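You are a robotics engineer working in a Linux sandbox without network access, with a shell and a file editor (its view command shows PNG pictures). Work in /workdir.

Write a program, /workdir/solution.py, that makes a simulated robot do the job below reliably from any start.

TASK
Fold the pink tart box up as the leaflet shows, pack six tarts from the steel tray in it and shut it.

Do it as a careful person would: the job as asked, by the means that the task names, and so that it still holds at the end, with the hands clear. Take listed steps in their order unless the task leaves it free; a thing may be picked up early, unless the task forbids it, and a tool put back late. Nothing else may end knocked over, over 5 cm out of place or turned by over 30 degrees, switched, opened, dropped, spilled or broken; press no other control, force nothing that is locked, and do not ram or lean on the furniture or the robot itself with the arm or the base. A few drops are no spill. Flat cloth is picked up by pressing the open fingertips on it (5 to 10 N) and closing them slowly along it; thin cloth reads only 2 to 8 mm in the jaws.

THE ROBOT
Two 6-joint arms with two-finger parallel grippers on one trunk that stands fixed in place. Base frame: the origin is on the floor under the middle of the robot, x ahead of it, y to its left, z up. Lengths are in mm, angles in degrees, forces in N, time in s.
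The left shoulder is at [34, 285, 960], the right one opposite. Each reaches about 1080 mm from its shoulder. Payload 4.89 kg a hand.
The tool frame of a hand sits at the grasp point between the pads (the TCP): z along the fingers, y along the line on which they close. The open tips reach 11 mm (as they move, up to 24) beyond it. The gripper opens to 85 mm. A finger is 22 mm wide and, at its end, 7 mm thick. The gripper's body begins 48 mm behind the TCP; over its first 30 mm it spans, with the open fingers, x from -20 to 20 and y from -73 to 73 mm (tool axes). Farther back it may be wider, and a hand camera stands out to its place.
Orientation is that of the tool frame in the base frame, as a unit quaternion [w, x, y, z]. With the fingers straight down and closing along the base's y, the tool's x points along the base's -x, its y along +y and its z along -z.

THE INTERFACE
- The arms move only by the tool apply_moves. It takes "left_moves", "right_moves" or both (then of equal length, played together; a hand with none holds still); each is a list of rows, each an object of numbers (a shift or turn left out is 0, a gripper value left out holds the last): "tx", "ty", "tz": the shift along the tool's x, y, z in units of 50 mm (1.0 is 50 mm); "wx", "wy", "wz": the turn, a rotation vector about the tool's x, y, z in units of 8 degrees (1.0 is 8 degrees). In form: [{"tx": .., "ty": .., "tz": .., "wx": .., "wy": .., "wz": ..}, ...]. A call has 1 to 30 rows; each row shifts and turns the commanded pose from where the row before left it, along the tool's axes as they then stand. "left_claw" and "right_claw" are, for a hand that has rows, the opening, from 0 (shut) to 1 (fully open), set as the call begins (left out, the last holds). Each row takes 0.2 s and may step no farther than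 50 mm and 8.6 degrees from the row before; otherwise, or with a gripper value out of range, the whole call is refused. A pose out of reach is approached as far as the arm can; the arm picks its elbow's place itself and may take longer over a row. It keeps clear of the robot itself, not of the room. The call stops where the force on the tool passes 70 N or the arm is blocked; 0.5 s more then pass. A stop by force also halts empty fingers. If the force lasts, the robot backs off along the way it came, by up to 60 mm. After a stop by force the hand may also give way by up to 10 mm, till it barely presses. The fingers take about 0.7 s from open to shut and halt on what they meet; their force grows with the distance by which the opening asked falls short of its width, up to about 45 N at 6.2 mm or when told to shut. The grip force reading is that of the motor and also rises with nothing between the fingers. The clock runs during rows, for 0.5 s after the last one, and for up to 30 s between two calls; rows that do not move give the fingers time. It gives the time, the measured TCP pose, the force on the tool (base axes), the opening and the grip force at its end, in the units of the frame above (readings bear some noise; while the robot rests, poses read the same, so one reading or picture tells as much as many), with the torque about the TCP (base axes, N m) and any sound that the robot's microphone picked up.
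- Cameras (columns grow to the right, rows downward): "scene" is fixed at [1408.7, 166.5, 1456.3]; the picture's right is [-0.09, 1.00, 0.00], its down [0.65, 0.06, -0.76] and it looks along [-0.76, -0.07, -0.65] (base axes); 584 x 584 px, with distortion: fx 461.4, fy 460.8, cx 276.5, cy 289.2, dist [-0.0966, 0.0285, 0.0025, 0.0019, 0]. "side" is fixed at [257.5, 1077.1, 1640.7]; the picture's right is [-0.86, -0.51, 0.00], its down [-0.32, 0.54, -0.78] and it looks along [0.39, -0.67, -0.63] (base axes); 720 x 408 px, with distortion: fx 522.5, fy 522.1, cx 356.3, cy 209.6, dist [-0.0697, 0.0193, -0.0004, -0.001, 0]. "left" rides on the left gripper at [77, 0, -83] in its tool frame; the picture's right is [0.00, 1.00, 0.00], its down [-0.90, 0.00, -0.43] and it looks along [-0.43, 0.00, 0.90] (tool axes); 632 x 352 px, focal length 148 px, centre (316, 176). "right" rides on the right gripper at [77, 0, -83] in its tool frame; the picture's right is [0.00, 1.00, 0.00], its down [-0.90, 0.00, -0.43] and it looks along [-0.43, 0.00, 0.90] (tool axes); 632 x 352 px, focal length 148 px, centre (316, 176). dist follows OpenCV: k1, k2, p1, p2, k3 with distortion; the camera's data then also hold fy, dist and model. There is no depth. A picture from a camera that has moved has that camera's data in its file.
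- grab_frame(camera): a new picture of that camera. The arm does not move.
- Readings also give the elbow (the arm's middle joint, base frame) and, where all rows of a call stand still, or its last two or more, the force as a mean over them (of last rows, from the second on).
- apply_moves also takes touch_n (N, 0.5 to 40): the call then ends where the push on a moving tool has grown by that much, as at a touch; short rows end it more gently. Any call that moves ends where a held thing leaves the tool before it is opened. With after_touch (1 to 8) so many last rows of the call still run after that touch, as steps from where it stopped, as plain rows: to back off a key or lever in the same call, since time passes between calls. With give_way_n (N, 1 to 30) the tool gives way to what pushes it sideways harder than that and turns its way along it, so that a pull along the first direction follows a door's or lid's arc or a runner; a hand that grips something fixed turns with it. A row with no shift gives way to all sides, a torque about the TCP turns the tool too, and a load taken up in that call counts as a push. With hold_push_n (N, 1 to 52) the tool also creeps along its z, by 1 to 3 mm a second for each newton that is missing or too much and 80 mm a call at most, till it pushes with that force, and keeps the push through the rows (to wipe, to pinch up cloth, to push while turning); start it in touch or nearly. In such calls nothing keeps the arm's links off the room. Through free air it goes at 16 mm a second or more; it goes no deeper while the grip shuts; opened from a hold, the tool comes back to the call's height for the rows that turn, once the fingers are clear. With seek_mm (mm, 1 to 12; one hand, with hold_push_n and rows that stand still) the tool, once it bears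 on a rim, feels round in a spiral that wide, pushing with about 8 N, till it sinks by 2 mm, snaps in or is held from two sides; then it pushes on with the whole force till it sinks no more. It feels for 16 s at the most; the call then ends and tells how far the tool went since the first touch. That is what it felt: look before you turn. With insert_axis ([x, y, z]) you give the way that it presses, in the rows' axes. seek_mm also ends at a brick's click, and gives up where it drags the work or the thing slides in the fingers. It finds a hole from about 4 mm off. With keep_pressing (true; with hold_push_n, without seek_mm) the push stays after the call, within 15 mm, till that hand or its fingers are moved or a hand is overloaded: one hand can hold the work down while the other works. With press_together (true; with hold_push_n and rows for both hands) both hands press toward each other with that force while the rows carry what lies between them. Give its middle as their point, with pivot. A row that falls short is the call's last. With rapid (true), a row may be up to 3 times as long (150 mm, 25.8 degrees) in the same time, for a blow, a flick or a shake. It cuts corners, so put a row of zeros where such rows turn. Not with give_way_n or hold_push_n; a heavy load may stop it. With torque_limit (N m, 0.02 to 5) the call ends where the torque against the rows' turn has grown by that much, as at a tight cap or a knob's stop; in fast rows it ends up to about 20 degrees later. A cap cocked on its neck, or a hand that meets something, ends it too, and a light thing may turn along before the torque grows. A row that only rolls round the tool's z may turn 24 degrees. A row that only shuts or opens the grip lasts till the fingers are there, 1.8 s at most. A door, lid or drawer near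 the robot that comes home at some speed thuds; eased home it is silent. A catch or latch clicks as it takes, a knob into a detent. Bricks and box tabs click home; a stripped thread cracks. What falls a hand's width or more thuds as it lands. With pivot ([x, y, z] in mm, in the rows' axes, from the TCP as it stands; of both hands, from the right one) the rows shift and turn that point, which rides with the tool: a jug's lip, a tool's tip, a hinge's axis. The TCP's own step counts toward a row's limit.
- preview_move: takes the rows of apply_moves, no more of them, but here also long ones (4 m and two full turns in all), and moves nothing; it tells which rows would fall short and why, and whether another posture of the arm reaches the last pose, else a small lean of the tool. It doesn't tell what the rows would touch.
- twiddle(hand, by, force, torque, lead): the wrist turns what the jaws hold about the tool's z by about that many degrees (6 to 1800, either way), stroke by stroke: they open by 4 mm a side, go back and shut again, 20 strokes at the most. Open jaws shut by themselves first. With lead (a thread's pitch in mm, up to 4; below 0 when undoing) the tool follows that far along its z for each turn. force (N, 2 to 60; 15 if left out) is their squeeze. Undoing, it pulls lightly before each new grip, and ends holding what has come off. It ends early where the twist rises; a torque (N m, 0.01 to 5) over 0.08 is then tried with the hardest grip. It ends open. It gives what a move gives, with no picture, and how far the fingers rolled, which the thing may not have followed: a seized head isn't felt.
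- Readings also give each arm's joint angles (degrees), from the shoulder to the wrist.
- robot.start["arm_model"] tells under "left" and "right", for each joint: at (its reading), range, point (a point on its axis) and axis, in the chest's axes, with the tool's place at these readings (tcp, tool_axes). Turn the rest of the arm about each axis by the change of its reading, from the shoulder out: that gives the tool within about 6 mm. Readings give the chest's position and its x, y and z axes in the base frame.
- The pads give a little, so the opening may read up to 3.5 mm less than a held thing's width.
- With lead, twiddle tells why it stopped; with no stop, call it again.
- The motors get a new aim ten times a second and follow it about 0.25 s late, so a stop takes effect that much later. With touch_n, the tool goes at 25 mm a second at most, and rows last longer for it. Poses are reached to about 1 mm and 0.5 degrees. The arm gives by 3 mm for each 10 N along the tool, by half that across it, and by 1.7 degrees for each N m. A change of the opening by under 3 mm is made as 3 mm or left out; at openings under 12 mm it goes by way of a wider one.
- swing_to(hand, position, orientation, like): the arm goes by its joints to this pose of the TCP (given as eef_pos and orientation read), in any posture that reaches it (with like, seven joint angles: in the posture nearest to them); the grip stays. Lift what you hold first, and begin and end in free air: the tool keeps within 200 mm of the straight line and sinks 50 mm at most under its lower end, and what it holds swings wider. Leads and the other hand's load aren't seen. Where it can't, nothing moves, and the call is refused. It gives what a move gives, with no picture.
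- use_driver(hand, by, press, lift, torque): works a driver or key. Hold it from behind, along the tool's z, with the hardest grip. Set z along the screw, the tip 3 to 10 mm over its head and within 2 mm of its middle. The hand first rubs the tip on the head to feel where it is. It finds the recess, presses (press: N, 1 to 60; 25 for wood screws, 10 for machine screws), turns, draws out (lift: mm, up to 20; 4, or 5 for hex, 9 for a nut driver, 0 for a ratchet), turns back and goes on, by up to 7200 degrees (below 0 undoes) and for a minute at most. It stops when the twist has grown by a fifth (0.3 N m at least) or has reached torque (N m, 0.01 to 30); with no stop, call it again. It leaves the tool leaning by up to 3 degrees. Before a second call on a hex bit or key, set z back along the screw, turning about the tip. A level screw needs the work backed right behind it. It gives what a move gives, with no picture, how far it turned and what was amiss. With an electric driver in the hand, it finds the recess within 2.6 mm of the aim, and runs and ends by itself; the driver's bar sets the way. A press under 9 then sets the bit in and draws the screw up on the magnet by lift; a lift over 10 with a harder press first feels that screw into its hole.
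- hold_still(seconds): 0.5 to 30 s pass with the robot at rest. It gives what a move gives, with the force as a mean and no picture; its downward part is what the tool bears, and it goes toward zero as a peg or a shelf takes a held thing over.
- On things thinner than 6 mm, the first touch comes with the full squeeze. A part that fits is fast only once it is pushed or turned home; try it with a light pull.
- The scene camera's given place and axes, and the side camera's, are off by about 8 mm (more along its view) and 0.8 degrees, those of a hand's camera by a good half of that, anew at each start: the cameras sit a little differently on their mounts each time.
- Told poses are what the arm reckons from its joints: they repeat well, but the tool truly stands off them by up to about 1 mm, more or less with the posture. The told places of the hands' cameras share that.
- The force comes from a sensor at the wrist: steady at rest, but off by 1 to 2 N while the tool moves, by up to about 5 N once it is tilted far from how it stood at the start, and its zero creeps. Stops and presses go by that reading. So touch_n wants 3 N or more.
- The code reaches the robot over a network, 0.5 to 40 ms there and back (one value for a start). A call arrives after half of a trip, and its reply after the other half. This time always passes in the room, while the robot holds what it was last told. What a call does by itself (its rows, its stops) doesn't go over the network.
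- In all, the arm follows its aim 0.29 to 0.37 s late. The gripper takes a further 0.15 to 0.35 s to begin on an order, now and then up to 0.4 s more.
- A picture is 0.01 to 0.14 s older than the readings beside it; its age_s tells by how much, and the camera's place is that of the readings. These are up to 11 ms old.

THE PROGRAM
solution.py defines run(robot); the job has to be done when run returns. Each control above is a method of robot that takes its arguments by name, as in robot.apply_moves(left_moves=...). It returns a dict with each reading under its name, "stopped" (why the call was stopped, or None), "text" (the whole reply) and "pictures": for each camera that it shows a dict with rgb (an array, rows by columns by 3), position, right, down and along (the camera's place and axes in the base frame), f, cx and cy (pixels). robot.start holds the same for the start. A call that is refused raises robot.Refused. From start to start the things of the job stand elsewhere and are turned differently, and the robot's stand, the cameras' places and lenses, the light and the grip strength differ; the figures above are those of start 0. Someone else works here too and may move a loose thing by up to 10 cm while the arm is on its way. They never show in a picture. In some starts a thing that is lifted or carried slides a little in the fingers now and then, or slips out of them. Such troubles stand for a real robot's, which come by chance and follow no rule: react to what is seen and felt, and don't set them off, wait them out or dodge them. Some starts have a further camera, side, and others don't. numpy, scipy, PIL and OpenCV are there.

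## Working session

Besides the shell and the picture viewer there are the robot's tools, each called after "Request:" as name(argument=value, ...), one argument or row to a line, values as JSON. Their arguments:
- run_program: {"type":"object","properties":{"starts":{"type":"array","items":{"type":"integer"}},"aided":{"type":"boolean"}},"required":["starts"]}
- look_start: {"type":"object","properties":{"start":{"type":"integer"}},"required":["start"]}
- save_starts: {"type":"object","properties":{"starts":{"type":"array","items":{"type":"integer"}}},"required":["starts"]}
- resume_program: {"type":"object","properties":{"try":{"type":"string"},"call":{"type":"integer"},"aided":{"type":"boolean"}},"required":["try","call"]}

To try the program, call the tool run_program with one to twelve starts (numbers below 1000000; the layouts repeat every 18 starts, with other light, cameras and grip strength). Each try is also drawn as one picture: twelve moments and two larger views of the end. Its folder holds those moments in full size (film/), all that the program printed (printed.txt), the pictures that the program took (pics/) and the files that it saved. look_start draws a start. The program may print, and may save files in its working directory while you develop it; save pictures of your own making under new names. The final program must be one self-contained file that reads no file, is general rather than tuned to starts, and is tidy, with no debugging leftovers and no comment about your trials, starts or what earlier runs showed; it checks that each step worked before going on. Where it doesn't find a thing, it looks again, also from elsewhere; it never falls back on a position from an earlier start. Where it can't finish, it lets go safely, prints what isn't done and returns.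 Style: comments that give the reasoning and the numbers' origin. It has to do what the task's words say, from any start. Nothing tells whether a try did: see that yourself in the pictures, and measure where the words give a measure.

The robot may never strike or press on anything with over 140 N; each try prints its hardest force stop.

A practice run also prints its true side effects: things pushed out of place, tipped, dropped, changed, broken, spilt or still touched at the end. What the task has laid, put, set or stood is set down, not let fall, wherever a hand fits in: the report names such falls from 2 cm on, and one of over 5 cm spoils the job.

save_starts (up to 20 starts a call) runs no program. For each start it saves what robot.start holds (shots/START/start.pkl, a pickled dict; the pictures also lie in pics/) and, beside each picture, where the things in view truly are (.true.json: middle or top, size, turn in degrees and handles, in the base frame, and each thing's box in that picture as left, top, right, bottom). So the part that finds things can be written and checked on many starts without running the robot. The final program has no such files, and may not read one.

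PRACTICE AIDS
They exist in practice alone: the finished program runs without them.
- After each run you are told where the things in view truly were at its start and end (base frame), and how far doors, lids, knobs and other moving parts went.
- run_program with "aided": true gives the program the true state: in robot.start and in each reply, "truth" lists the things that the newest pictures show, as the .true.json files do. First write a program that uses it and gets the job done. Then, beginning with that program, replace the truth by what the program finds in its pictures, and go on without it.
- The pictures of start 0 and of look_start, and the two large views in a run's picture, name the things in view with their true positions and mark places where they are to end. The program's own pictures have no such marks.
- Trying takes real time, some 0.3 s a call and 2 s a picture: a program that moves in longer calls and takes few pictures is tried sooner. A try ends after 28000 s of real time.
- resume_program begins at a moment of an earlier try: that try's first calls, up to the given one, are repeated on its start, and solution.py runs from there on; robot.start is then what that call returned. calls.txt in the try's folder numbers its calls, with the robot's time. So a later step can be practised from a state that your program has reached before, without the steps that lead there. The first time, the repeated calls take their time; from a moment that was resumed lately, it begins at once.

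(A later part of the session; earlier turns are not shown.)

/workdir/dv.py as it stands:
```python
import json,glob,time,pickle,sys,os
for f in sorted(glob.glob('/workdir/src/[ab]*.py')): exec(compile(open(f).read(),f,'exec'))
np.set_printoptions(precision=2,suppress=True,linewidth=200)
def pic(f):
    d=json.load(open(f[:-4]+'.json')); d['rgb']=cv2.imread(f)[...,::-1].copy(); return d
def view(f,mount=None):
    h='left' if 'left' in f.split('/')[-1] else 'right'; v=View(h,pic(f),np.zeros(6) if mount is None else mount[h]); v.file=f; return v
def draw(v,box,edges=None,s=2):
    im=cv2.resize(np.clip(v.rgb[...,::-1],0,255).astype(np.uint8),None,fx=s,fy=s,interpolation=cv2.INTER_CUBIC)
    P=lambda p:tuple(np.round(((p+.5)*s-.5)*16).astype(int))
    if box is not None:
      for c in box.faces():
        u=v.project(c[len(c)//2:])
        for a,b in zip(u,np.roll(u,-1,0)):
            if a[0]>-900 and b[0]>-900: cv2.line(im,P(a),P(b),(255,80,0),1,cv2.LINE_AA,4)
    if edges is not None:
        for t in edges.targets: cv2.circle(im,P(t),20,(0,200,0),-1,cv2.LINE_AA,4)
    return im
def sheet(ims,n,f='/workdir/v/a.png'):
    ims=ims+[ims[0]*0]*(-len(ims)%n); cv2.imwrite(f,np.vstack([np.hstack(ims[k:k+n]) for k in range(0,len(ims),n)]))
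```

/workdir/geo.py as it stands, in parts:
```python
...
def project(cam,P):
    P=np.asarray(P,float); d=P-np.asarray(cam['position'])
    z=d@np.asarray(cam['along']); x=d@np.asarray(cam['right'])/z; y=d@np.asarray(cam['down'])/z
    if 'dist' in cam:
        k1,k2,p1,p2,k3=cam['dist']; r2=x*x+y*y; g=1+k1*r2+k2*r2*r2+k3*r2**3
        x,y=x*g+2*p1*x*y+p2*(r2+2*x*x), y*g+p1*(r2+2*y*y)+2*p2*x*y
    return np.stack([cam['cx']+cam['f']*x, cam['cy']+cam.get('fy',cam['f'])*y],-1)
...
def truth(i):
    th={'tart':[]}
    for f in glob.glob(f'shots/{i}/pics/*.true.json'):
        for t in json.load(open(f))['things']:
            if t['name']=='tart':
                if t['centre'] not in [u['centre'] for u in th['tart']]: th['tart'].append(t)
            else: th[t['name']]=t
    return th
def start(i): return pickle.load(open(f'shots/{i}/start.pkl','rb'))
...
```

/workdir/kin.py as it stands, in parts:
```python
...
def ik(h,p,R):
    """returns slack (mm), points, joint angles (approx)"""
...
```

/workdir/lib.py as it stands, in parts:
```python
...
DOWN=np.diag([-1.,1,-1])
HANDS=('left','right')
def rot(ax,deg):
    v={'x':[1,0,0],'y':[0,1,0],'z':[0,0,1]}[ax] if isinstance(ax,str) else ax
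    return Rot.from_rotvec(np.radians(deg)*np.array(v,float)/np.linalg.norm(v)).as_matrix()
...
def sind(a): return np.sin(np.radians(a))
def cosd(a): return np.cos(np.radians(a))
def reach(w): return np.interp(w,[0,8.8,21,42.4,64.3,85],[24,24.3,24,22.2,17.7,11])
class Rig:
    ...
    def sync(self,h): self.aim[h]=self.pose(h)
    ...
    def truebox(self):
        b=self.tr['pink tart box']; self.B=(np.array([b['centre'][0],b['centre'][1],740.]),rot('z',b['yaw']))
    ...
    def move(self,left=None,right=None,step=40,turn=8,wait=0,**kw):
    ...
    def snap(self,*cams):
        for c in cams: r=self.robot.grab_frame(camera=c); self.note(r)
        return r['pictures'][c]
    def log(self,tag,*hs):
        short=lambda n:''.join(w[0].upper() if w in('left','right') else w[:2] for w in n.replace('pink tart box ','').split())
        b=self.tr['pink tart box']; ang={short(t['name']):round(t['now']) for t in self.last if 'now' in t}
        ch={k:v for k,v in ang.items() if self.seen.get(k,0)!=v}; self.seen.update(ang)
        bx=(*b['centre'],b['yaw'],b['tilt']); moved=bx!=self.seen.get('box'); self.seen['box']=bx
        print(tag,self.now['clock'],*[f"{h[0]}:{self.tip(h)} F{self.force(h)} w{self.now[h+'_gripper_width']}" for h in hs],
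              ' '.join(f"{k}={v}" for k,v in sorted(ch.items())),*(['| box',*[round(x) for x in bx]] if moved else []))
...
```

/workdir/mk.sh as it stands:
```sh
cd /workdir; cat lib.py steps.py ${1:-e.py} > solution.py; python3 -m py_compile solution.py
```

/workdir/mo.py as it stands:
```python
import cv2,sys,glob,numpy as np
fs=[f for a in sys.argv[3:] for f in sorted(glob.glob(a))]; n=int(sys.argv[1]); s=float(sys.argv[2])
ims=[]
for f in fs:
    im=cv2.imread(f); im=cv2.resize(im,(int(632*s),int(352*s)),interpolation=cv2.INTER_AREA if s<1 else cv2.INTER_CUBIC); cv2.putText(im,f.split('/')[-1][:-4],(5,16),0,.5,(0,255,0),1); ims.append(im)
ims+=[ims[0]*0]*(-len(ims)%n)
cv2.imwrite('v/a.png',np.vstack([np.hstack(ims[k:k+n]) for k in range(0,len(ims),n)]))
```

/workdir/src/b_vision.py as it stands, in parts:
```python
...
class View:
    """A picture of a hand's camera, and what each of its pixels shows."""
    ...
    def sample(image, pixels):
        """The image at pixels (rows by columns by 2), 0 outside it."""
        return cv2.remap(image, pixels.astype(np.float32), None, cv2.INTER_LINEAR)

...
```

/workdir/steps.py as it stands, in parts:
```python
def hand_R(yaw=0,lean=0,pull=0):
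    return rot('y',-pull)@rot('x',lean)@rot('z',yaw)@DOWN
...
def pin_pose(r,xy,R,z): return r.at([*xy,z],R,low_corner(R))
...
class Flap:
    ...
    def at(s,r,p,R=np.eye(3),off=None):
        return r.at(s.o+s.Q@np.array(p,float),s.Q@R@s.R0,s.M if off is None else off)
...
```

View /workdir/v/a.png

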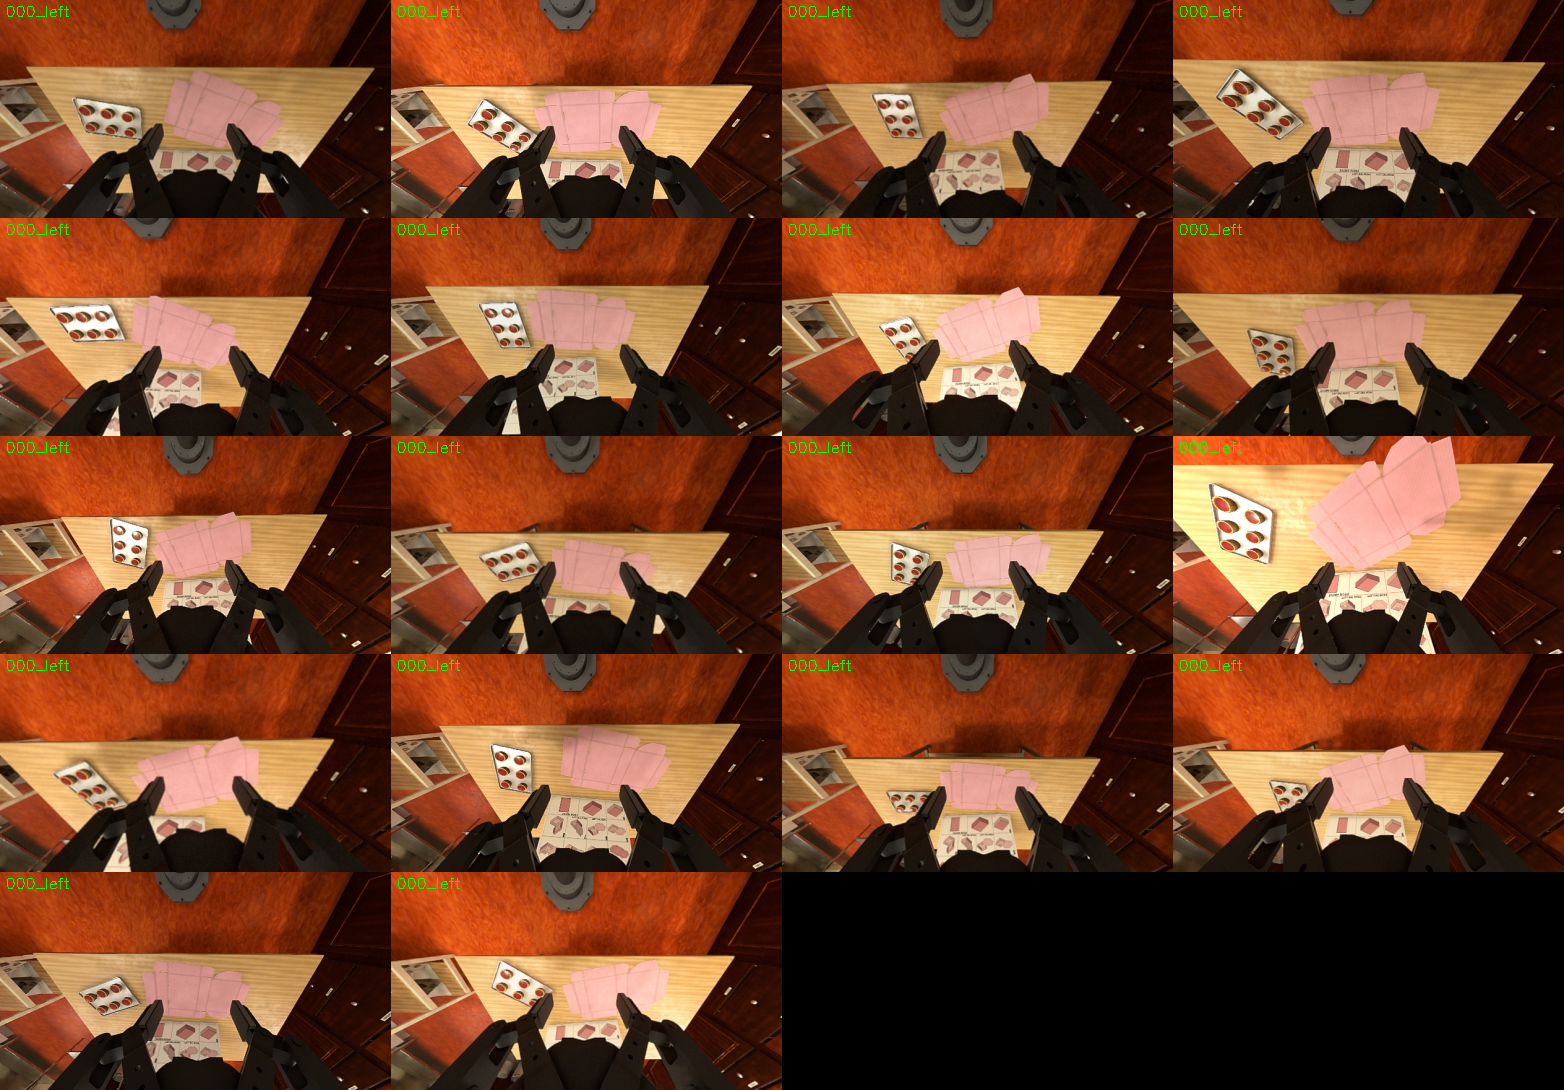

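```bash
cd /workdir
cat > t6.py <<'E'
from dv import *
import geo
out={}
for i in range(18):
    s=geo.start(i); T=geo.truth(i); b=T['pink tart box']
    vs=[View(h,s['pictures'][h],np.zeros(6)) for h in HANDS]
    box=Box([*b['centre'][:2],740],b['yaw'])
    res=[]
    for v in vs:
        xs=np.arange(400,800,1.); ys=np.arange(-450,650,10.)
        P=np.stack([*np.meshgrid(xs,ys),np.full((len(ys),len(xs)),740.)],-1)
        px=v.project(P)
        wood=((v.blueness<-0.28)&(v.redness<0.5)&(v.light>60)).astype(np.float32)
        floor=((v.redness>0.7)).astype(np.float32)
        W=v.sample(wood,px); F=v.sample(floor,px)
        cw=np.cumsum(W,1); cf=np.cumsum(F,1)
        sc=(cw[:,30:]-cw[:,15:-15])+(cf[:,15:-15]-cf[:,:-30])
        k=sc.argmax(1); ok=sc.max(1)>22
        X=xs[k+15][ok]; Y=ys[ok]
        m=abs(X-np.median(X))<15
        c=np.polyfit(Y[m],X[m],1); res.append((round(c[1]+c[0]*150),round(np.degrees(c[0]),1),int(m.sum()),int(Y[m].min()),int(Y[m].max())))
    print(i,b['centre'][:2],b['yaw'],res,'inside',b['centre'][0]-res[0][0])
    out[i]=res[0][0]
print(out)
E
python3 t6.py
```

```text
0 [727.0, 247.0] -20.0 [(537, np.float64(0.2), 104, -390, 640), (539, np.float64(-0.1), 94, -390, 540)] inside 190.0
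1 [757.0, 132.0] 3.0 [(585, np.float64(-0.1), 109, -440, 640), (579, np.float64(-0.5), 87, -440, 420)] inside 172.0
2 [714.0, 112.0] 18.0 [(536, np.float64(-0.6), 93, -450, 640), (535, np.float64(-0.1), 64, -450, 230)] inside 178.0
3 [785.0, 90.0] 6.0 [(582, np.float64(0.4), 109, -450, 640), (577, np.float64(-0.6), 31, -450, 500)] inside 203.0
4 [811.0, 294.0] -21.0 [(633, np.float64(-0.2), 88, -350, 640), (628, np.float64(-0.4), 74, -350, 470)] inside 178.0
5 [710.0, 94.0] -4.0 [(535, np.float64(-0.0), 110, -450, 640), (531, np.float64(-0.4), 90, -450, 450)] inside 175.0
6 [777.0, 85.0] 22.0 [(570, np.float64(0.5), 94, -450, 640), (579, np.float64(-0.4), 66, -450, 310)] inside 207.0
7 [774.0, 88.0] 8.0 [(577, np.float64(0.2), 110, -450, 640), (582, np.float64(-0.5), 77, -450, 490)] inside 197.0
8 [727.0, 31.0] 17.0 [(534, np.float64(-0.6), 96, -450, 630), (528, np.float64(-0.7), 75, -450, 390)] inside 193.0
9 [780.0, 136.0] -10.0 [(581, np.float64(-0.2), 95, -410, 640), (577, np.float64(-0.6), 80, -450, 350)] inside 199.0
10 [770.0, 184.0] 7.0 [(577, np.float64(-0.4), 98, -430, 640), (575, np.float64(-0.2), 87, -450, 410)] inside 193.0
11 [670.0, 113.0] 32.0 [(490, np.float64(-0.3), 79, -400, 630), (480, np.float64(-0.3), 58, -450, 160)] inside 180.0
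12 [774.0, 215.0] 15.0 [(576, np.float64(-0.5), 95, -380, 640), (585, np.float64(0.4), 79, -440, 340)] inside 198.0
13 [659.0, 216.0] -12.0 [(483, np.float64(-0.3), 106, -450, 640), (483, np.float64(-0.3), 84, -450, 430)] inside 176.0
14 [812.0, 78.0] -6.0 [(635, np.float64(-0.3), 56, -450, 640), (627, np.float64(-0.1), 96, -450, 530)] inside 177.0
15 [820.0, 205.0] 19.0 [(624, np.float64(0.1), 72, -310, 640), (626, np.float64(-0.2), 60, -400, 640)] inside 196.0
16 [777.0, 62.0] -6.0 [(585, np.float64(0.2), 110, -450, 640), (573, np.float64(1.3), 59, -450, 400)] inside 192.0
17 [735.0, 244.0] 11.0 [(529, np.float64(0.1), 107, -450, 640), (534, np.float64(-0.2), 89, -390, 490)] inside 206.0
{0: 537, 1: 585, 2: 536, 3: 582, 4: 633, 5: 535, 6: 570, 7: 577, 8: 534, 9: 581, 10: 577, 11: 490, 12: 576, 13: 483, 14: 635, 15: 624, 16: 585, 17: 529}
```

View /workdir/runs/036_start5/film.png

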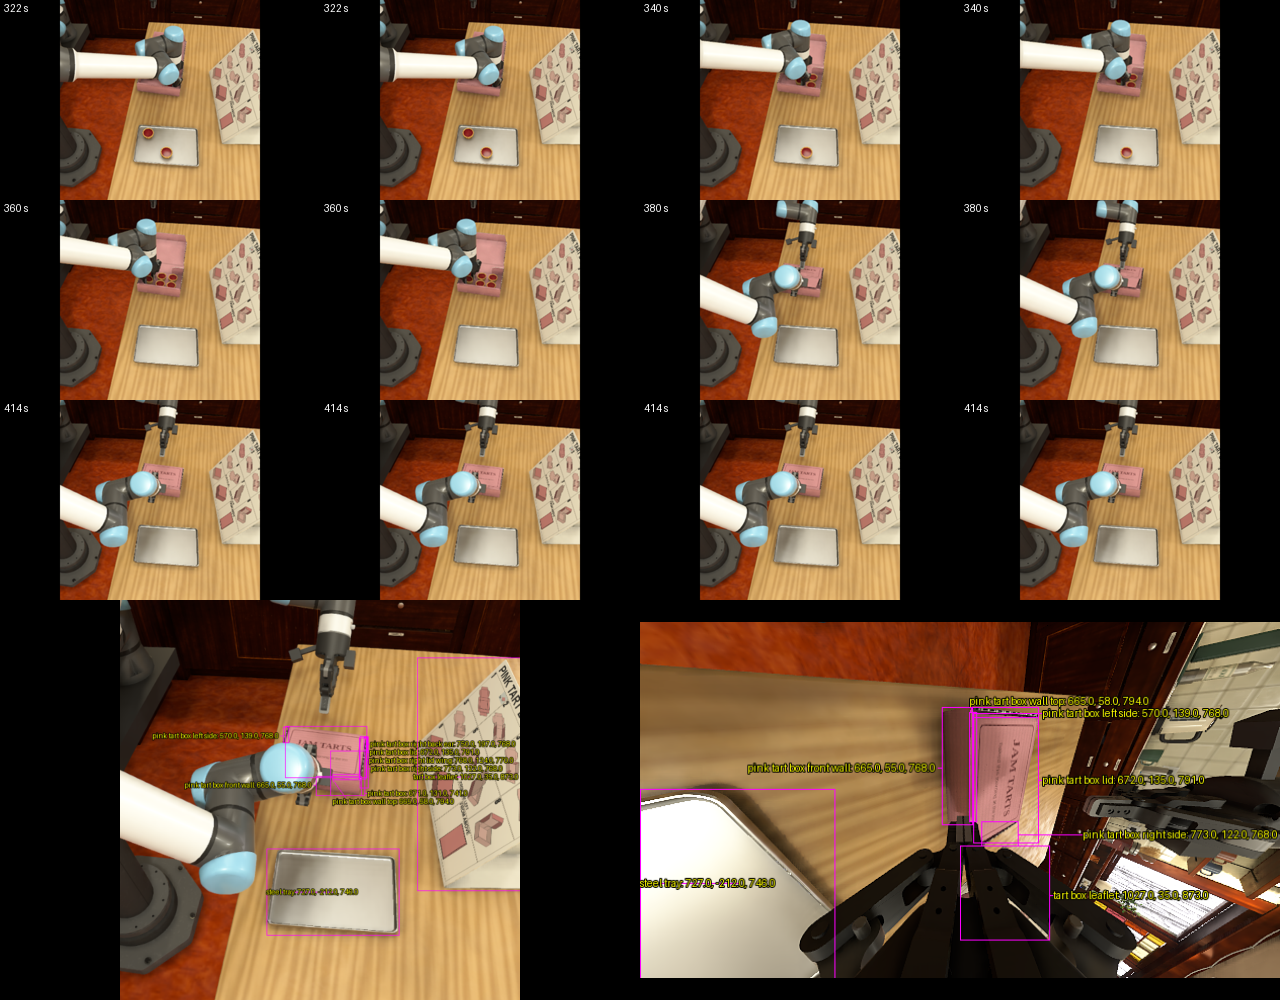

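```bash
cd /workdir && cat > t7.py <<'E'
exec(open('lib.py').read())
import kin
for h in HANDS: print(h,[j['range'] for j in kin.M[h]['joints']] if 'joints' in kin.M[h] else kin.M[h].keys())
for edge,y0 in ((483,216),(483,130),(533,100),(630,294),(630,100)):
  o=np.array([edge+70,y0,740.])
  for psi in (10,25,40):
    print('edge',edge,'y',y0,'psi',psi)
    for h,sg in (('right',1),('left',-1)):
      s=''
      for t in ((0,45,90,150) if h=='right' else (0,45,90)):
        R=rot('x',sg*(90-t))@rot('y',-(90-psi))@DOWN
        if h=='right': p=o+[-85,-75.6-85*cosd(min(t,90)),85*sind(min(t,90))]
        else: p=o+[-115,75.6+140*cosd(t),140*sind(t)]
        p=p-R[:,2]*24
        sl,K,q=kin.ik(h,p,R); s+=f' t{t}: P5{K["P5"].round()} q{q.round()}'
      print('  ',h[0],s.replace('.',''))
E
python3 t7.py | cut -c1-260
```

```text
left dict_keys(['at', 'range', 'point', 'axis', 'slides', 'tcp', 'tool_axes'])
right dict_keys(['at', 'range', 'point', 'axis', 'slides', 'tcp', 'tool_axes'])
edge 483 y 216 psi 10
   r  t0: P5[206   9 740] q[ 54  80  98 268 134  90] t45: P5[206  48 833] q[ 57  68 104 250 139  54] t90: P5[206 140 871] q[ 62  65  94 228 151  18] t150: P5[206 180 848] q[ 64  70  83 227 162 -45]
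   l  t0: P5[176 478 740] q[nan nan nan nan nan nan] t45: P5[176 423 872] q[nan nan nan nan nan nan] t90: P5[176 292 926] q[ -2  78 158 315  88   0]
edge 483 y 216 psi 25
   r  t0: P5[227 -57 740] q[ 46  81 106 276 111  90] t45: P5[227   1 880] q[ 51  59 116 245 121  59] t90: P5[227 140 938] q[ 60  52 103 202 142  36] t150: P5[227 238 881] q[ 64  58  90 164 167  11]
   l  t0: P5[197 544 740] q[-88  66 156 132  23  90] t45: P5[197 470 919] q[-86  nan  nan  nan  23  83] t90: P5[197 292 993] q[ -2  58 166 289  88   1]
edge 483 y 216 psi 40
   r  t0: P5[ 264 -116  740] q[ 35  81 110 282  85  90] t45: P5[264 -41 921] q[ 44  52 124 238 102  59] t90: P5[264 140 996] q[ 57  43 105 181 130  45] t150: P5[264 289 911] q[ 64  53  78 105 159  51]
   l  t0: P5[234 603 740] q[-78  54 145 109  28  90] t45: P5[234 512 960] q[-70   1 173 153  29  61] t90: P5[ 234  292 1051] q[ -2  17 166 233  89   1]
edge 483 y 130 psi 10
   r  t0: P5[206 -77 740] q[ 46  81 109 281 126  90] t45: P5[206 -38 833] q[ 50  67 116 264 133  52] t90: P5[206  54 871] q[ 57  62 108 241 146  15] t150: P5[206  94 848] q[ 60  67  98 241 158 -48]
   l  t0: P5[176 392 740] q[nan nan nan nan nan nan] t45: P5[176 337 872] q[-34 103 153 337  49 -39] t90: P5[176 206 926] q[ 28  60 148 286 118  -5]
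edge 483 y 130 psi 25
   r  t0: P5[ 227 -143  740] q[ 35  83 116 289 100  90] t45: P5[227 -85 880] q[ 43  60 128 258 113  56] t90: P5[227  54 938] q[ 55  49 116 216 138  31] t150: P5[227 152 881] q[ 61  56 103 189 166  -3]
   l  t0: P5[197 458 740] q[-85  91 162 164  20  90] t45: P5[197 384 919] q[ -56  129 -195  -24   23   -1] t90: P5[197 206 993] q[ 26  41 155 259 113 -12]
edge 483 y 130 psi 40
   r  t0: P5[ 264 -202  740] q[ 20  85 119 293  70  90] t45: P5[ 264 -127  921] q[ 33  52 135 250  92  54] t90: P5[264  54 996] q[ 52  38 118 193 127  39] t150: P5[264 203 911] q[ 60  47  96 125 160  42]
   l  t0: P5[234 517 740] q[-71  62 153 125  21  90] t45: P5[234 426 960] q[-52  nan  nan  nan  28  21] t90: P5[ 234  206 1051] q[ 22  17 156 221 107 -15]
edge 533 y 100 psi 10
   r  t0: P5[ 256 -107  740] q[ 37  81 110 281 117  90] t45: P5[256 -68 833] q[ 42  67 117 265 124  50] t90: P5[256  24 871] q[ 50  62 109 245 139  12] t150: P5[256  64 848] q[ 53  66  99 245 151 -51]
   l  t0: P5[226 362 740] q[-30 100 131 321  50 -90] t45: P5[226 307 872] q[ -7  78 147 308  76 -44] t90: P5[226 176 926] q[ 29  55 141 274 119  -6]
edge 533 y 100 psi 25
   r  t0: P5[ 277 -173  740] q[ 25  83 115 288  90  90] t45: P5[ 277 -115  880] q[ 34  60 127 259 105  53] t90: P5[277  24 938] q[ 48  50 116 221 133  25] t150: P5[277 122 881] q[ 55  59 101 206 162 -20]
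   l  t0: P5[247 428 740] q[-48  98 130 318  17 -90] t45: P5[247 354 919] q[-23  74 156 297  51 -33] t90: P5[247 176 993] q[ 27  38 147 247 114 -12]
edge 533 y 100 psi 40
   r  t0: P5[ 314 -232  740] q[ 12  84 117 290  62  90] t45: P5[ 314 -157  921] q[ 25  52 134 249  85  50] t90: P5[314  24 996] q[ 45  38 119 197 123  33] t150: P5[314 173 911] q[ 55  48  99 144 161  27]
   l  t0: P5[284 487 740] q[-51  56 148 114   1  90] t45: P5[284 396 960] q[-30  56 162 262  39 -14] t90: P5[ 284  176 1051] q[ 24  20 147 214 108 -16]
edge 630 y 294 psi 10
   r  t0: P5[353  87 740] q[ 47  84  74 248 127  90] t45: P5[353 126 833] q[ 49  73  79 233 132  52] t90: P5[353 218 871] q[ 54  74  66 213 143  14] t150: P5[353 258 848] q[ 56  82  51 212 154 -50]
   l  t0: P5[323 556 740] q[-54  85 119 294  26 -90] t45: P5[323 501 872] q[-46  67 139 284  37 -36] t90: P5[323 370 926] q[-19  57 144 281  71   3]
edge 630 y 294 psi 25
   r  t0: P5[374  21 740] q[ 40  82  83 255 105  90] t45: P5[374  79 880] q[ 45  64  92 227 115  56] t90: P5[374 218 938] q[ 53  63  76 191 136  29] t150: P5[374 316 881] q[ 57  75  54 170 164 -14]
   l  t0: P5[344 622 740] q[-58  82 113 285   7 -90] t45: P5[344 548 919] q[-50  53 145 249  28 -11] t90: P5[344 370 993] q[-17  39 149 252  74   8]
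edge 630 y 294 psi 40
   r  t0: P5[411 -38 740] q[ 33  81  87 258  83  90] t45: P5[411  37 921] q[ 39  57  99 219  98  56] t90: P5[411 218 996] q[ 51  55  78 170 126  38] t150: P5[411 367 911] q[ 57  71  46 108 161  33]
   l  t0: P5[381 681 740] q[-58  51 120  81   8  90] t45: P5[381 590 960] q[-49  32 145 196  29  16] t90: P5[ 381  370 1051] q[-15  20 147 217  78  10]
edge 630 y 100 psi 10
   r  t0: P5[ 353 -107  740] q[ 29  80 101 272 109  90] t45: P5[353 -68 833] q[ 33  67 108 257 116  49] t90: P5[353  24 871] q[ 42  63 100 240 131   9] t150: P5[353  64 848] q[ 45  69  91 241 144 -54]
   l  t0: P5[323 362 740] q[-17  87 122 299  63 -90] t45: P5[323 307 872] q[ -5  66 136 285  78 -44] t90: P5[323 176 926] q[ 21  52 131 263 111  -4]
edge 630 y 100 psi 25
   r  t0: P5[ 374 -173  740] q[ 19  81 106 276  84  90] t45: P5[ 374 -115  880] q[ 26  59 118 249  98  50] t90: P5[374  24 938] q[ 41  52 107 218 126  20] t150: P5[374 122 881] q[ 48  64  89 211 156 -33]
   l  t0: P5[344 428 740] q[-30  86 120 296  35 -90] t45: P5[344 354 919] q[-14  57 143 269  59 -37] t90: P5[344 176 993] q[ 20  38 136 238 108  -9]
edge 630 y 100 psi 40
   r  t0: P5[ 411 -232  740] q[  9  81 106 276  59  90] t45: P5[ 411 -157  921] q[ 19  52 123 237  80  47] t90: P5[411  24 996] q[ 38  43 108 194 118  27] t150: P5[411 173 911] q[ 48  56  89 161 160   6]
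   l  t0: P5[381 487 740] q[-36  83 115 288  14 -90] t45: P5[381 396 960] q[-20  43 146 240  46 -23] t90: P5[ 381  176 1051] q[ 18  25 135 209 104 -12]/workdir/kin.py:9: RuntimeWarning: invalid value encountered in arcsin
  rr=np.hypot(*d[:2]); a=np.arctan2(d[1],d[0])+sg*np.arcsin(133.3/rr)
/workdir/kin.py:14: RuntimeWarning: invalid value encountered in arccos
  Dc=min(D,816.9); al=np.arccos((425**2+Dc**2-392**2)/(2*425*Dc)); el=np.arctan2(v[2],v@e)
```

```bash
cd /workdir
grep -h "held thing" runs/*/printed.txt | head -3; grep -h -i "click" runs/*/printed.txt | head -3
cat > e.py <<'E'
def run(robot):
    r=Rig(robot); r.truebox()
    x0=r.B[0][0]; edge={670:485,820:625,811:631,710:533}[int(x0)]
    def drag2(dx,dy,dyaw,lean,claw,depth):
        spots={'left':(0,220),'right':(-20,-120)}; Rs={'left':hand_R(0,-lean),'right':hand_R(0,lean)}
        def P(h,z): return pin_pose(r,spots[h],Rs[h],z) if claw==0 else r.at([*spots[h],z],Rs[h],(0,0,reach(claw*85)))
        r.move(left=[P('left',60),P('left',8)],right=[P('right',60),P('right',8)],left_claw=claw,right_claw=claw,wait=2)
        r.move(left=P('left',2-depth),right=P('right',2-depth),step=4); r.log('down','left','right')
        o,Q=r.B; L=[];Rr=[]
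        for t in np.linspace(0,1,13)[1:]:
            r.B=(o+t*np.array([dx,dy,0]),Q@rot('z',t*dyaw)); L.append(P('left',2-depth)); Rr.append(P('right',2-depth))
        r.move(left=L,right=Rr,step=10); r.log('dragged','left','right')
        r.move(left=P('left',50),right=P('right',50),step=15); want=r.B; r.snap('left'); r.truebox(); r.sync('left'); r.sync('right')
        print('ERR',lean,claw,depth,'asked',dx,dy,dyaw,'err',r.B[0]-want[0],np.degrees(Rot.from_matrix(want[1].T@r.B[1]).as_rotvec()[2]).round(1))
    yaw=r.tr['pink tart box']['yaw']
    drag2(edge+68-x0,20,-yaw,25,0,5)
    for lean,claw,depth in ((25,0,10),(25,0,3),(0,0,5),(0,.5,5)):
        s=1 if r.B[0][0]<edge+95 else -1
        drag2(50*s,20*s,8*s,lean,claw,depth)
E
sh mk.sh
```

```text
!! STOP 160.7 stopped in row 2 (right hand): the held thing left the tool; the commanded pose is now the measured one
!! STOP 157.1 stopped in row 4 (right hand): the held thing left the tool; the commanded pose is now the measured one
!! STOP 29.8 stopped in row 4 (left hand): the held thing left the tool; the commanded pose is now the measured one
~~ 185.7 heard: click, click
```

Request:
run_program(
  starts=[11,5],
  aided=true,
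)

```text
start 11: the program ran to its end; ended at 44 s after 25 calls; force stops 0; side effects: none; picture: runs/039_start11/film.png
truly, at the start (base frame, mm): pink tart box middle [670.0, 113.0, 741.0], turned 32.0 degrees; tart middle [764.0, -316.0, 754.0], turned 85.0 degrees; pink tart box inside top [669.0, 115.0, 742.0], turned 32.0 degrees; tart middle [625.0, -241.0, 754.0], turned 177.0 degrees; tart middle [656.0, -349.0, 754.0], turned 108.0 degrees; tart middle [725.0, -387.0, 754.0], turned 62.0 degrees; tart middle [694.0, -279.0, 754.0], turned 131.0 degrees; tart middle [586.0, -312.0, 754.0], turned 154.0 degrees; pink tart box back wall middle [615.0, 200.0, 741.0], turned to -0.0 degrees (shut 90.0, open 0.0); pink tart box front wall middle [725.0, 27.0, 741.0], turned to -0.0 degrees (shut 90.0, open 0.0); pink tart box left side middle [562.0, 45.0, 741.0], turned to 0.0 degrees (shut 90.0, open 0.0); pink tart box right side middle [778.0, 182.0, 741.0], turned to 0.0 degrees (shut 90.0, open 0.0); pink tart box wall top middle [740.0, 3.0, 741.0], turned to -0.0 degrees (shut 90.0, open 0.0); pink tart box left back ear middle [508.0, 131.0, 741.0], turned to 0.0 degrees (shut 90.0, open 0.0); pink tart box right back ear middle [723.0, 267.0, 741.0], turned to 0.0 degrees (shut 90.0, open 0.0); pink tart box left front ear middle [617.0, -41.0, 741.0], turned to -0.0 degrees (shut 90.0, open 0.0)
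truly, at the end (base frame, mm): pink tart box middle [594.0, 125.0, 741.0], turned 10.0 degrees; tart middle [764.0, -316.0, 754.0], turned 85.0 degrees; pink tart box inside top [593.0, 127.0, 743.0], turned 10.0 degrees; tart middle [625.0, -241.0, 754.0], turned 177.0 degrees; tart middle [656.0, -349.0, 754.0], turned 108.0 degrees; tart middle [725.0, -387.0, 754.0], turned 62.0 degrees; tart middle [694.0, -279.0, 754.0], turned 131.0 degrees; tart middle [586.0, -312.0, 754.0], turned 154.0 degrees; pink tart box front wall middle [612.0, 25.0, 741.0], turned to 0.0 degrees (shut 90.0, open 0.0); pink tart box wall top middle [618.0, -3.0, 741.0], turned to -0.0 degrees (shut 90.0, open 0.0); pink tart box lid middle [557.0, 322.0, 741.0], turned to 0.0 degrees (shut 90.0, open 0.0); pink tart box inner wall middle [623.0, -32.0, 741.0], turned to 0.0 degrees (shut 90.0, open 0.0); pink tart box lid flap middle [540.0, 413.0, 741.0], turned to 0.0 degrees (shut 90.0, open 0.0); pink tart box right lid wing middle [672.0, 346.0, 741.0], turned to 0.1 degrees (shut 90.0, open 0.0); pink tart box left front ear middle [487.0, 2.0, 741.0], turned to 0.0 degrees (shut 90.0, open 0.0); pink tart box back wall middle [575.0, 226.0, 741.0], turned to -0.0 degrees (shut 90.0, open 0.0)
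truly, parts that move: pink tart box back wall turns from 90 (shut) to 0 (open) degrees: -0 at the start, -0 to -0 on the way, -0 at the end; pink tart box front wall turns from 90 (shut) to 0 (open) degrees: -0 at the start, -0 to -0 on the way, 0 at the end; pink tart box left side turns from 90 (shut) to 0 (open) degrees: 0 at the start, 0 to 0 on the way, 0 at the end; pink tart box right side turns from 90 (shut) to 0 (open) degrees: 0 at the start, 0 to 0 on the way, 0 at the end; pink tart box wall top turns from 90 (shut) to 0 (open) degrees: -0 at the start, -0 to 0.2 on the way, -0 at the end; pink tart box left back ear turns from 90 (shut) to 0 (open) degrees: 0 at the start, 0 to 0 on the way, 0 at the end; pink tart box right back ear turns from 90 (shut) to 0 (open) degrees: 0 at the start, 0 to 0 on the way, 0 at the end; pink tart box left front ear turns from 90 (shut) to 0 (open) degrees: -0 at the start, -0 to -0 on the way, 0 at the end
down 5.4 l:[ -0.1 213.8   3.4] F[-1.1 -1.1  8.2] w0.0 r:[ -19.8 -113.7    3.6] F[-0.9  1.3  9.7] w0.0  | box 670 113 741 32 0
dragged 10.9 l:[  0.3 213.5   3.5] F[-1.7 -2.8  8.9] w0.0 r:[ -17.8 -114.4    3.8] F[4.5 0.4 5.7] w0.0  | box 591 128 741 11 0
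ERR 25 0 5 asked -117.0 20 -32.0 err [37. -5.  0.] 11.0
down 15.8 l:[  0.5 214.    2.6] F[-3.4 -1.8 22.2] w0.0 r:[ -19.7 -113.8    3.1] F[-4.3  0.5 18.7] w0.0  | box 590 128 741 11 0
dragged 18.9 l:[  4.2 217.4   2.7] F[ 5.2  5.8 19.8] w0.0 r:[ -15.2 -113.2    3.1] F[ 9.4  1.4 16.2] w0.0  | box 550 112 741 4 0
ERR 25 0 10 asked -50 -20 -8 err [8. 3. 0.] 1.0
down 23.5 l:[ -0.6 213.5   3.6] F[ 0.3 -0.8  5.8] w0.0 r:[ -20.1 -113.4    3.8] F[-0.9  1.8  5.2] w0.0  | box 548 111 741 4 0
dragged 26.6 l:[ -0.1 213.5   3.5] F[-1.1 -0.9  5.7] w0.0 r:[ -20.6 -114.4    3.9] F[-2.6 -0.7  6. ] w0.0  | box 591 128 741 10 0
ERR 25 0 3 asked 50 20 8 err [-7. -3.  0.] -2.0
down 31.7 l:[  0.1 219.8   2.1] F[-1.5  0.3 12.6] w0.0 r:[ -20.2 -120.1    2.6] F[-3.4 -1.  12.7] w0.0 
dragged 34.8 l:[  2.  221.5   2.2] F[ 3.5  2.7 11.9] w0.0 r:[ -17.2 -119.2    2.3] F[ 5.1  1.7 11.3] w0.0  | box 550 111 741 4 0
ERR 0 0 5 asked -50 -20 -8 err [8. 3. 0.] 1.0
down 39.3 l:[  0.9 219.5   0.3] F[-3.   0.1 12.3] w43.7 r:[ -19.5 -120.1    0.4] F[-2.7 -0.6 11.1] w43.7  | box 549 111 741 3 0
dragged 42.4 l:[ -0.4 218.9   0.3] F[-3.1 -1.6 12.5] w42.3 r:[ -21.4 -119.7    0.7] F[-7.7  0.5 13.2] w42.3  | box 593 125 741 10 0
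ERR 0 0.5 5 asked 50 20 8 err [-5. -6.  0.] -1.0

start 5: the program ran to its end; ended at 43 s after 25 calls; force stops 0; side effects: none; picture: runs/039_start5/film.png
truly, at the start (base frame, mm): pink tart box middle [710.0, 94.0, 741.0], turned -4.0 degrees; tart middle [726.0, -172.0, 754.0], turned -43.0 degrees; pink tart box inside top [710.0, 96.0, 742.0], turned -4.0 degrees; tart middle [807.0, -250.0, 754.0], turned 26.0 degrees; tart middle [649.0, -254.0, 754.0], turned -66.0 degrees; tart middle [804.0, -170.0, 754.0], turned 3.0 degrees; tart middle [647.0, -174.0, 754.0], turned -89.0 degrees; tart middle [728.0, -252.0, 754.0], turned -20.0 degrees; pink tart box left back ear middle [590.0, 204.0, 741.0], turned to 0.0 degrees (shut 90.0, open 0.0); pink tart box left side middle [583.0, 103.0, 741.0], turned to 0.0 degrees (shut 90.0, open 0.0); pink tart box back wall middle [717.0, 196.0, 741.0], turned to -0.0 degrees (shut 90.0, open 0.0); pink tart box left lid wing middle [607.0, 305.0, 741.0], turned to 0.0 degrees (shut 90.0, open 0.0); pink tart box lid middle [724.0, 293.0, 741.0], turned to 0.0 degrees (shut 90.0, open 0.0); pink tart box left front ear middle [576.0, 1.0, 741.0], turned to -0.0 degrees (shut 90.0, open 0.0); pink tart box front wall middle [703.0, -8.0, 741.0], turned to -0.0 degrees (shut 90.0, open 0.0); pink tart box lid flap middle [730.0, 386.0, 741.0], turned to 0.0 degrees (shut 90.0, open 0.0)
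truly, at the end (base frame, mm): pink tart box middle [619.0, 113.0, 741.0], turned -2.0 degrees; tart middle [726.0, -172.0, 754.0], turned -43.0 degrees; pink tart box inside top [619.0, 114.0, 743.0], turned -2.0 degrees; tart middle [807.0, -250.0, 754.0], turned 26.0 degrees; tart middle [649.0, -254.0, 754.0], turned -66.0 degrees; tart middle [804.0, -170.0, 754.0], turned 3.0 degrees; tart middle [647.0, -174.0, 754.0], turned -89.0 degrees; tart middle [728.0, -252.0, 754.0], turned -20.0 degrees; pink tart box lid middle [624.0, 312.0, 741.0], turned to 0.0 degrees (shut 90.0, open 0.0); pink tart box wall top middle [616.0, -19.0, 741.0], turned to 0.0 degrees (shut 90.0, open 0.0); pink tart box front wall middle [616.0, 11.0, 741.0], turned to -0.0 degrees (shut 90.0, open 0.0); pink tart box inner wall middle [615.0, -47.0, 741.0], turned to -0.0 degrees (shut 90.0, open 0.0); pink tart box lid flap middle [627.0, 405.0, 741.0], turned to 0.1 degrees (shut 90.0, open 0.0); pink tart box left front ear middle [489.0, 14.0, 741.0], turned to 0.0 degrees (shut 90.0, open 0.0); pink tart box back wall middle [622.0, 215.0, 741.0], turned to -0.0 degrees (shut 90.0, open 0.0); pink tart box left lid wing middle [507.0, 319.0, 741.0], turned to 0.1 degrees (shut 90.0, open 0.0)
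truly, parts that move: pink tart box left back ear turns from 90 (shut) to 0 (open) degrees: 0 at the start, 0 to 0 on the way, 0 at the end; pink tart box left side turns from 90 (shut) to 0 (open) degrees: 0 at the start, 0 to 0 on the way, 0 at the end; pink tart box back wall turns from 90 (shut) to 0 (open) degrees: -0 at the start, -0 to -0 on the way, -0 at the end; pink tart box left lid wing turns from 90 (shut) to 0 (open) degrees: 0 at the start, 0 to 0.1 on the way, 0.1 at the end; pink tart box lid turns from 90 (shut) to 0 (open) degrees: 0 at the start, 0 to 0 on the way, 0 at the end; pink tart box left front ear turns from 90 (shut) to 0 (open) degrees: -0 at the start, -0 to -0 on the way, 0 at the end; pink tart box front wall turns from 90 (shut) to 0 (open) degrees: -0 at the start, -0 to -0 on the way, -0 at the end; pink tart box lid flap turns from 90 (shut) to 0 (open) degrees: 0 at the start, 0 to 0.1 on the way, 0.1 at the end
down 5.2 l:[  0.1 213.8   3.4] F[-2.1 -1.2  6.5] w0.0 r:[ -20.7 -113.8    3.3] F[-1.9 -0.5  9. ] w0.0  | box 710 94 741 -4 0
dragged 10.7 l:[  3.1 214.4   3. ] F[3.2 1.  8.5] w0.0 r:[ -18.2 -114.7    3.4] F[ 3.1 -3.   7.7] w0.0  | box 615 112 741 -1 0
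ERR 25 0 5 asked -109.0 20 4.0 err [12. -2.  0.] -1.0
down 15.3 l:[  0.6 213.5   2.6] F[-3.9 -2.4 19.1] w0.0 r:[ -19.5 -113.7    2.8] F[-3.2 -1.3 18.5] w0.0  | box 613 112 741 -1 0
dragged 18.4 l:[ -0.3 213.    2.5] F[-5.7 -0.7 20.1] w0.0 r:[ -21.5 -114.6    3.2] F[-9.2 -4.4 18.4] w0.0  | box 657 129 741 5 0
ERR 25 0 10 asked 50 20 8 err [-5. -2.  0.] -2.0
down 22.8 l:[ -0.1 214.2   3.7] F[-1.6 -0.8  4.8] w0.0 r:[ -19.9 -113.8    3.6] F[-1.5 -0.3  6.3] w0.0  | box 658 130 741 5 0
dragged 25.9 l:[  0.4 214.2   3.6] F[1.1 1.4 4.3] w0.0 r:[ -18.5 -114.2    3.8] F[1.5 0.1 4.7] w0.0  | box 617 111 741 -1 0
ERR 25 0 3 asked -50 -20 -8 err [8. 1. 0.] 2.0
down 30.9 l:[ -0.4 219.8   2. ] F[-2.3 -0.5 12.5] w0.0 r:[ -20.6 -119.7    2.2] F[-3.3 -1.7 13.6] w0.0  | box 616 111 741 -1 0
dragged 34.0 l:[ -0.2 219.2   2. ] F[-2.8 -2.2 11.4] w0.0 r:[ -20.9 -119.5    2.3] F[-5.7 -1.1 12.1] w0.0  | box 661 129 741 5 0
ERR 0 0 5 asked 50 20 8 err [-5. -2.  0.] -2.0
down 38.4 l:[ -0.1 220.    0.3] F[-3.1  0.8 10.9] w42.8 r:[ -19.1 -119.5    0.7] F[ 0.6 -0.3  9.7] w42.8 
dragged 41.5 l:[  2.  221.7   0. ] F[ 1.8  2.7 10.3] w42.8 r:[ -16.4 -119.4    0.5] F[ 5.3  1.7 11.2] w43.1  | box 620 113 741 -1 0
ERR 0 0.5 5 asked -50 -20 -8 err [8. 4. 0.] 1.0
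```

```bash
cd /workdir
ls runs/038_start5/pics/*right.png runs/031_start5/pics runs/030_start5/pics runs/029_start5/pics | tr '\n' ' '; python3 - <<'E'
import glob,os
fs=[]
for d in ('038_start5','038_start27'): fs+=sorted(glob.glob(f'/workdir/runs/{d}/pics/*right.png'))[-3:]
os.system('cd /workdir; python3 mo.py 2 1.3 '+' '.join(fs[0:1]+fs[3:4]+fs[1:2]+fs[4:5]+fs[2:3]+fs[5:6]))
E
```

```text
runs/038_start5/pics/000_right.png runs/038_start5/pics/032_right.png runs/038_start5/pics/034_right.png runs/038_start5/pics/036_right.png runs/038_start5/pics/039_right.png runs/038_start5/pics/041_right.png runs/038_start5/pics/044_right.png runs/038_start5/pics/046_right.png runs/038_start5/pics/048_right.png  runs/029_start5/pics: 159_left.json 159_left.png 163_left.json 163_left.png 172_right.json 172_right.png 174_right.json 174_right.png 181_right.json 181_right.png  runs/031_start5/pics: 190_side.json 190_side.png 207_side.json 207_side.png 209_right.json 209_right.png 250_right.json 250_right.png ls: cannot access 'runs/030_start5/pics': No such file or directory
```

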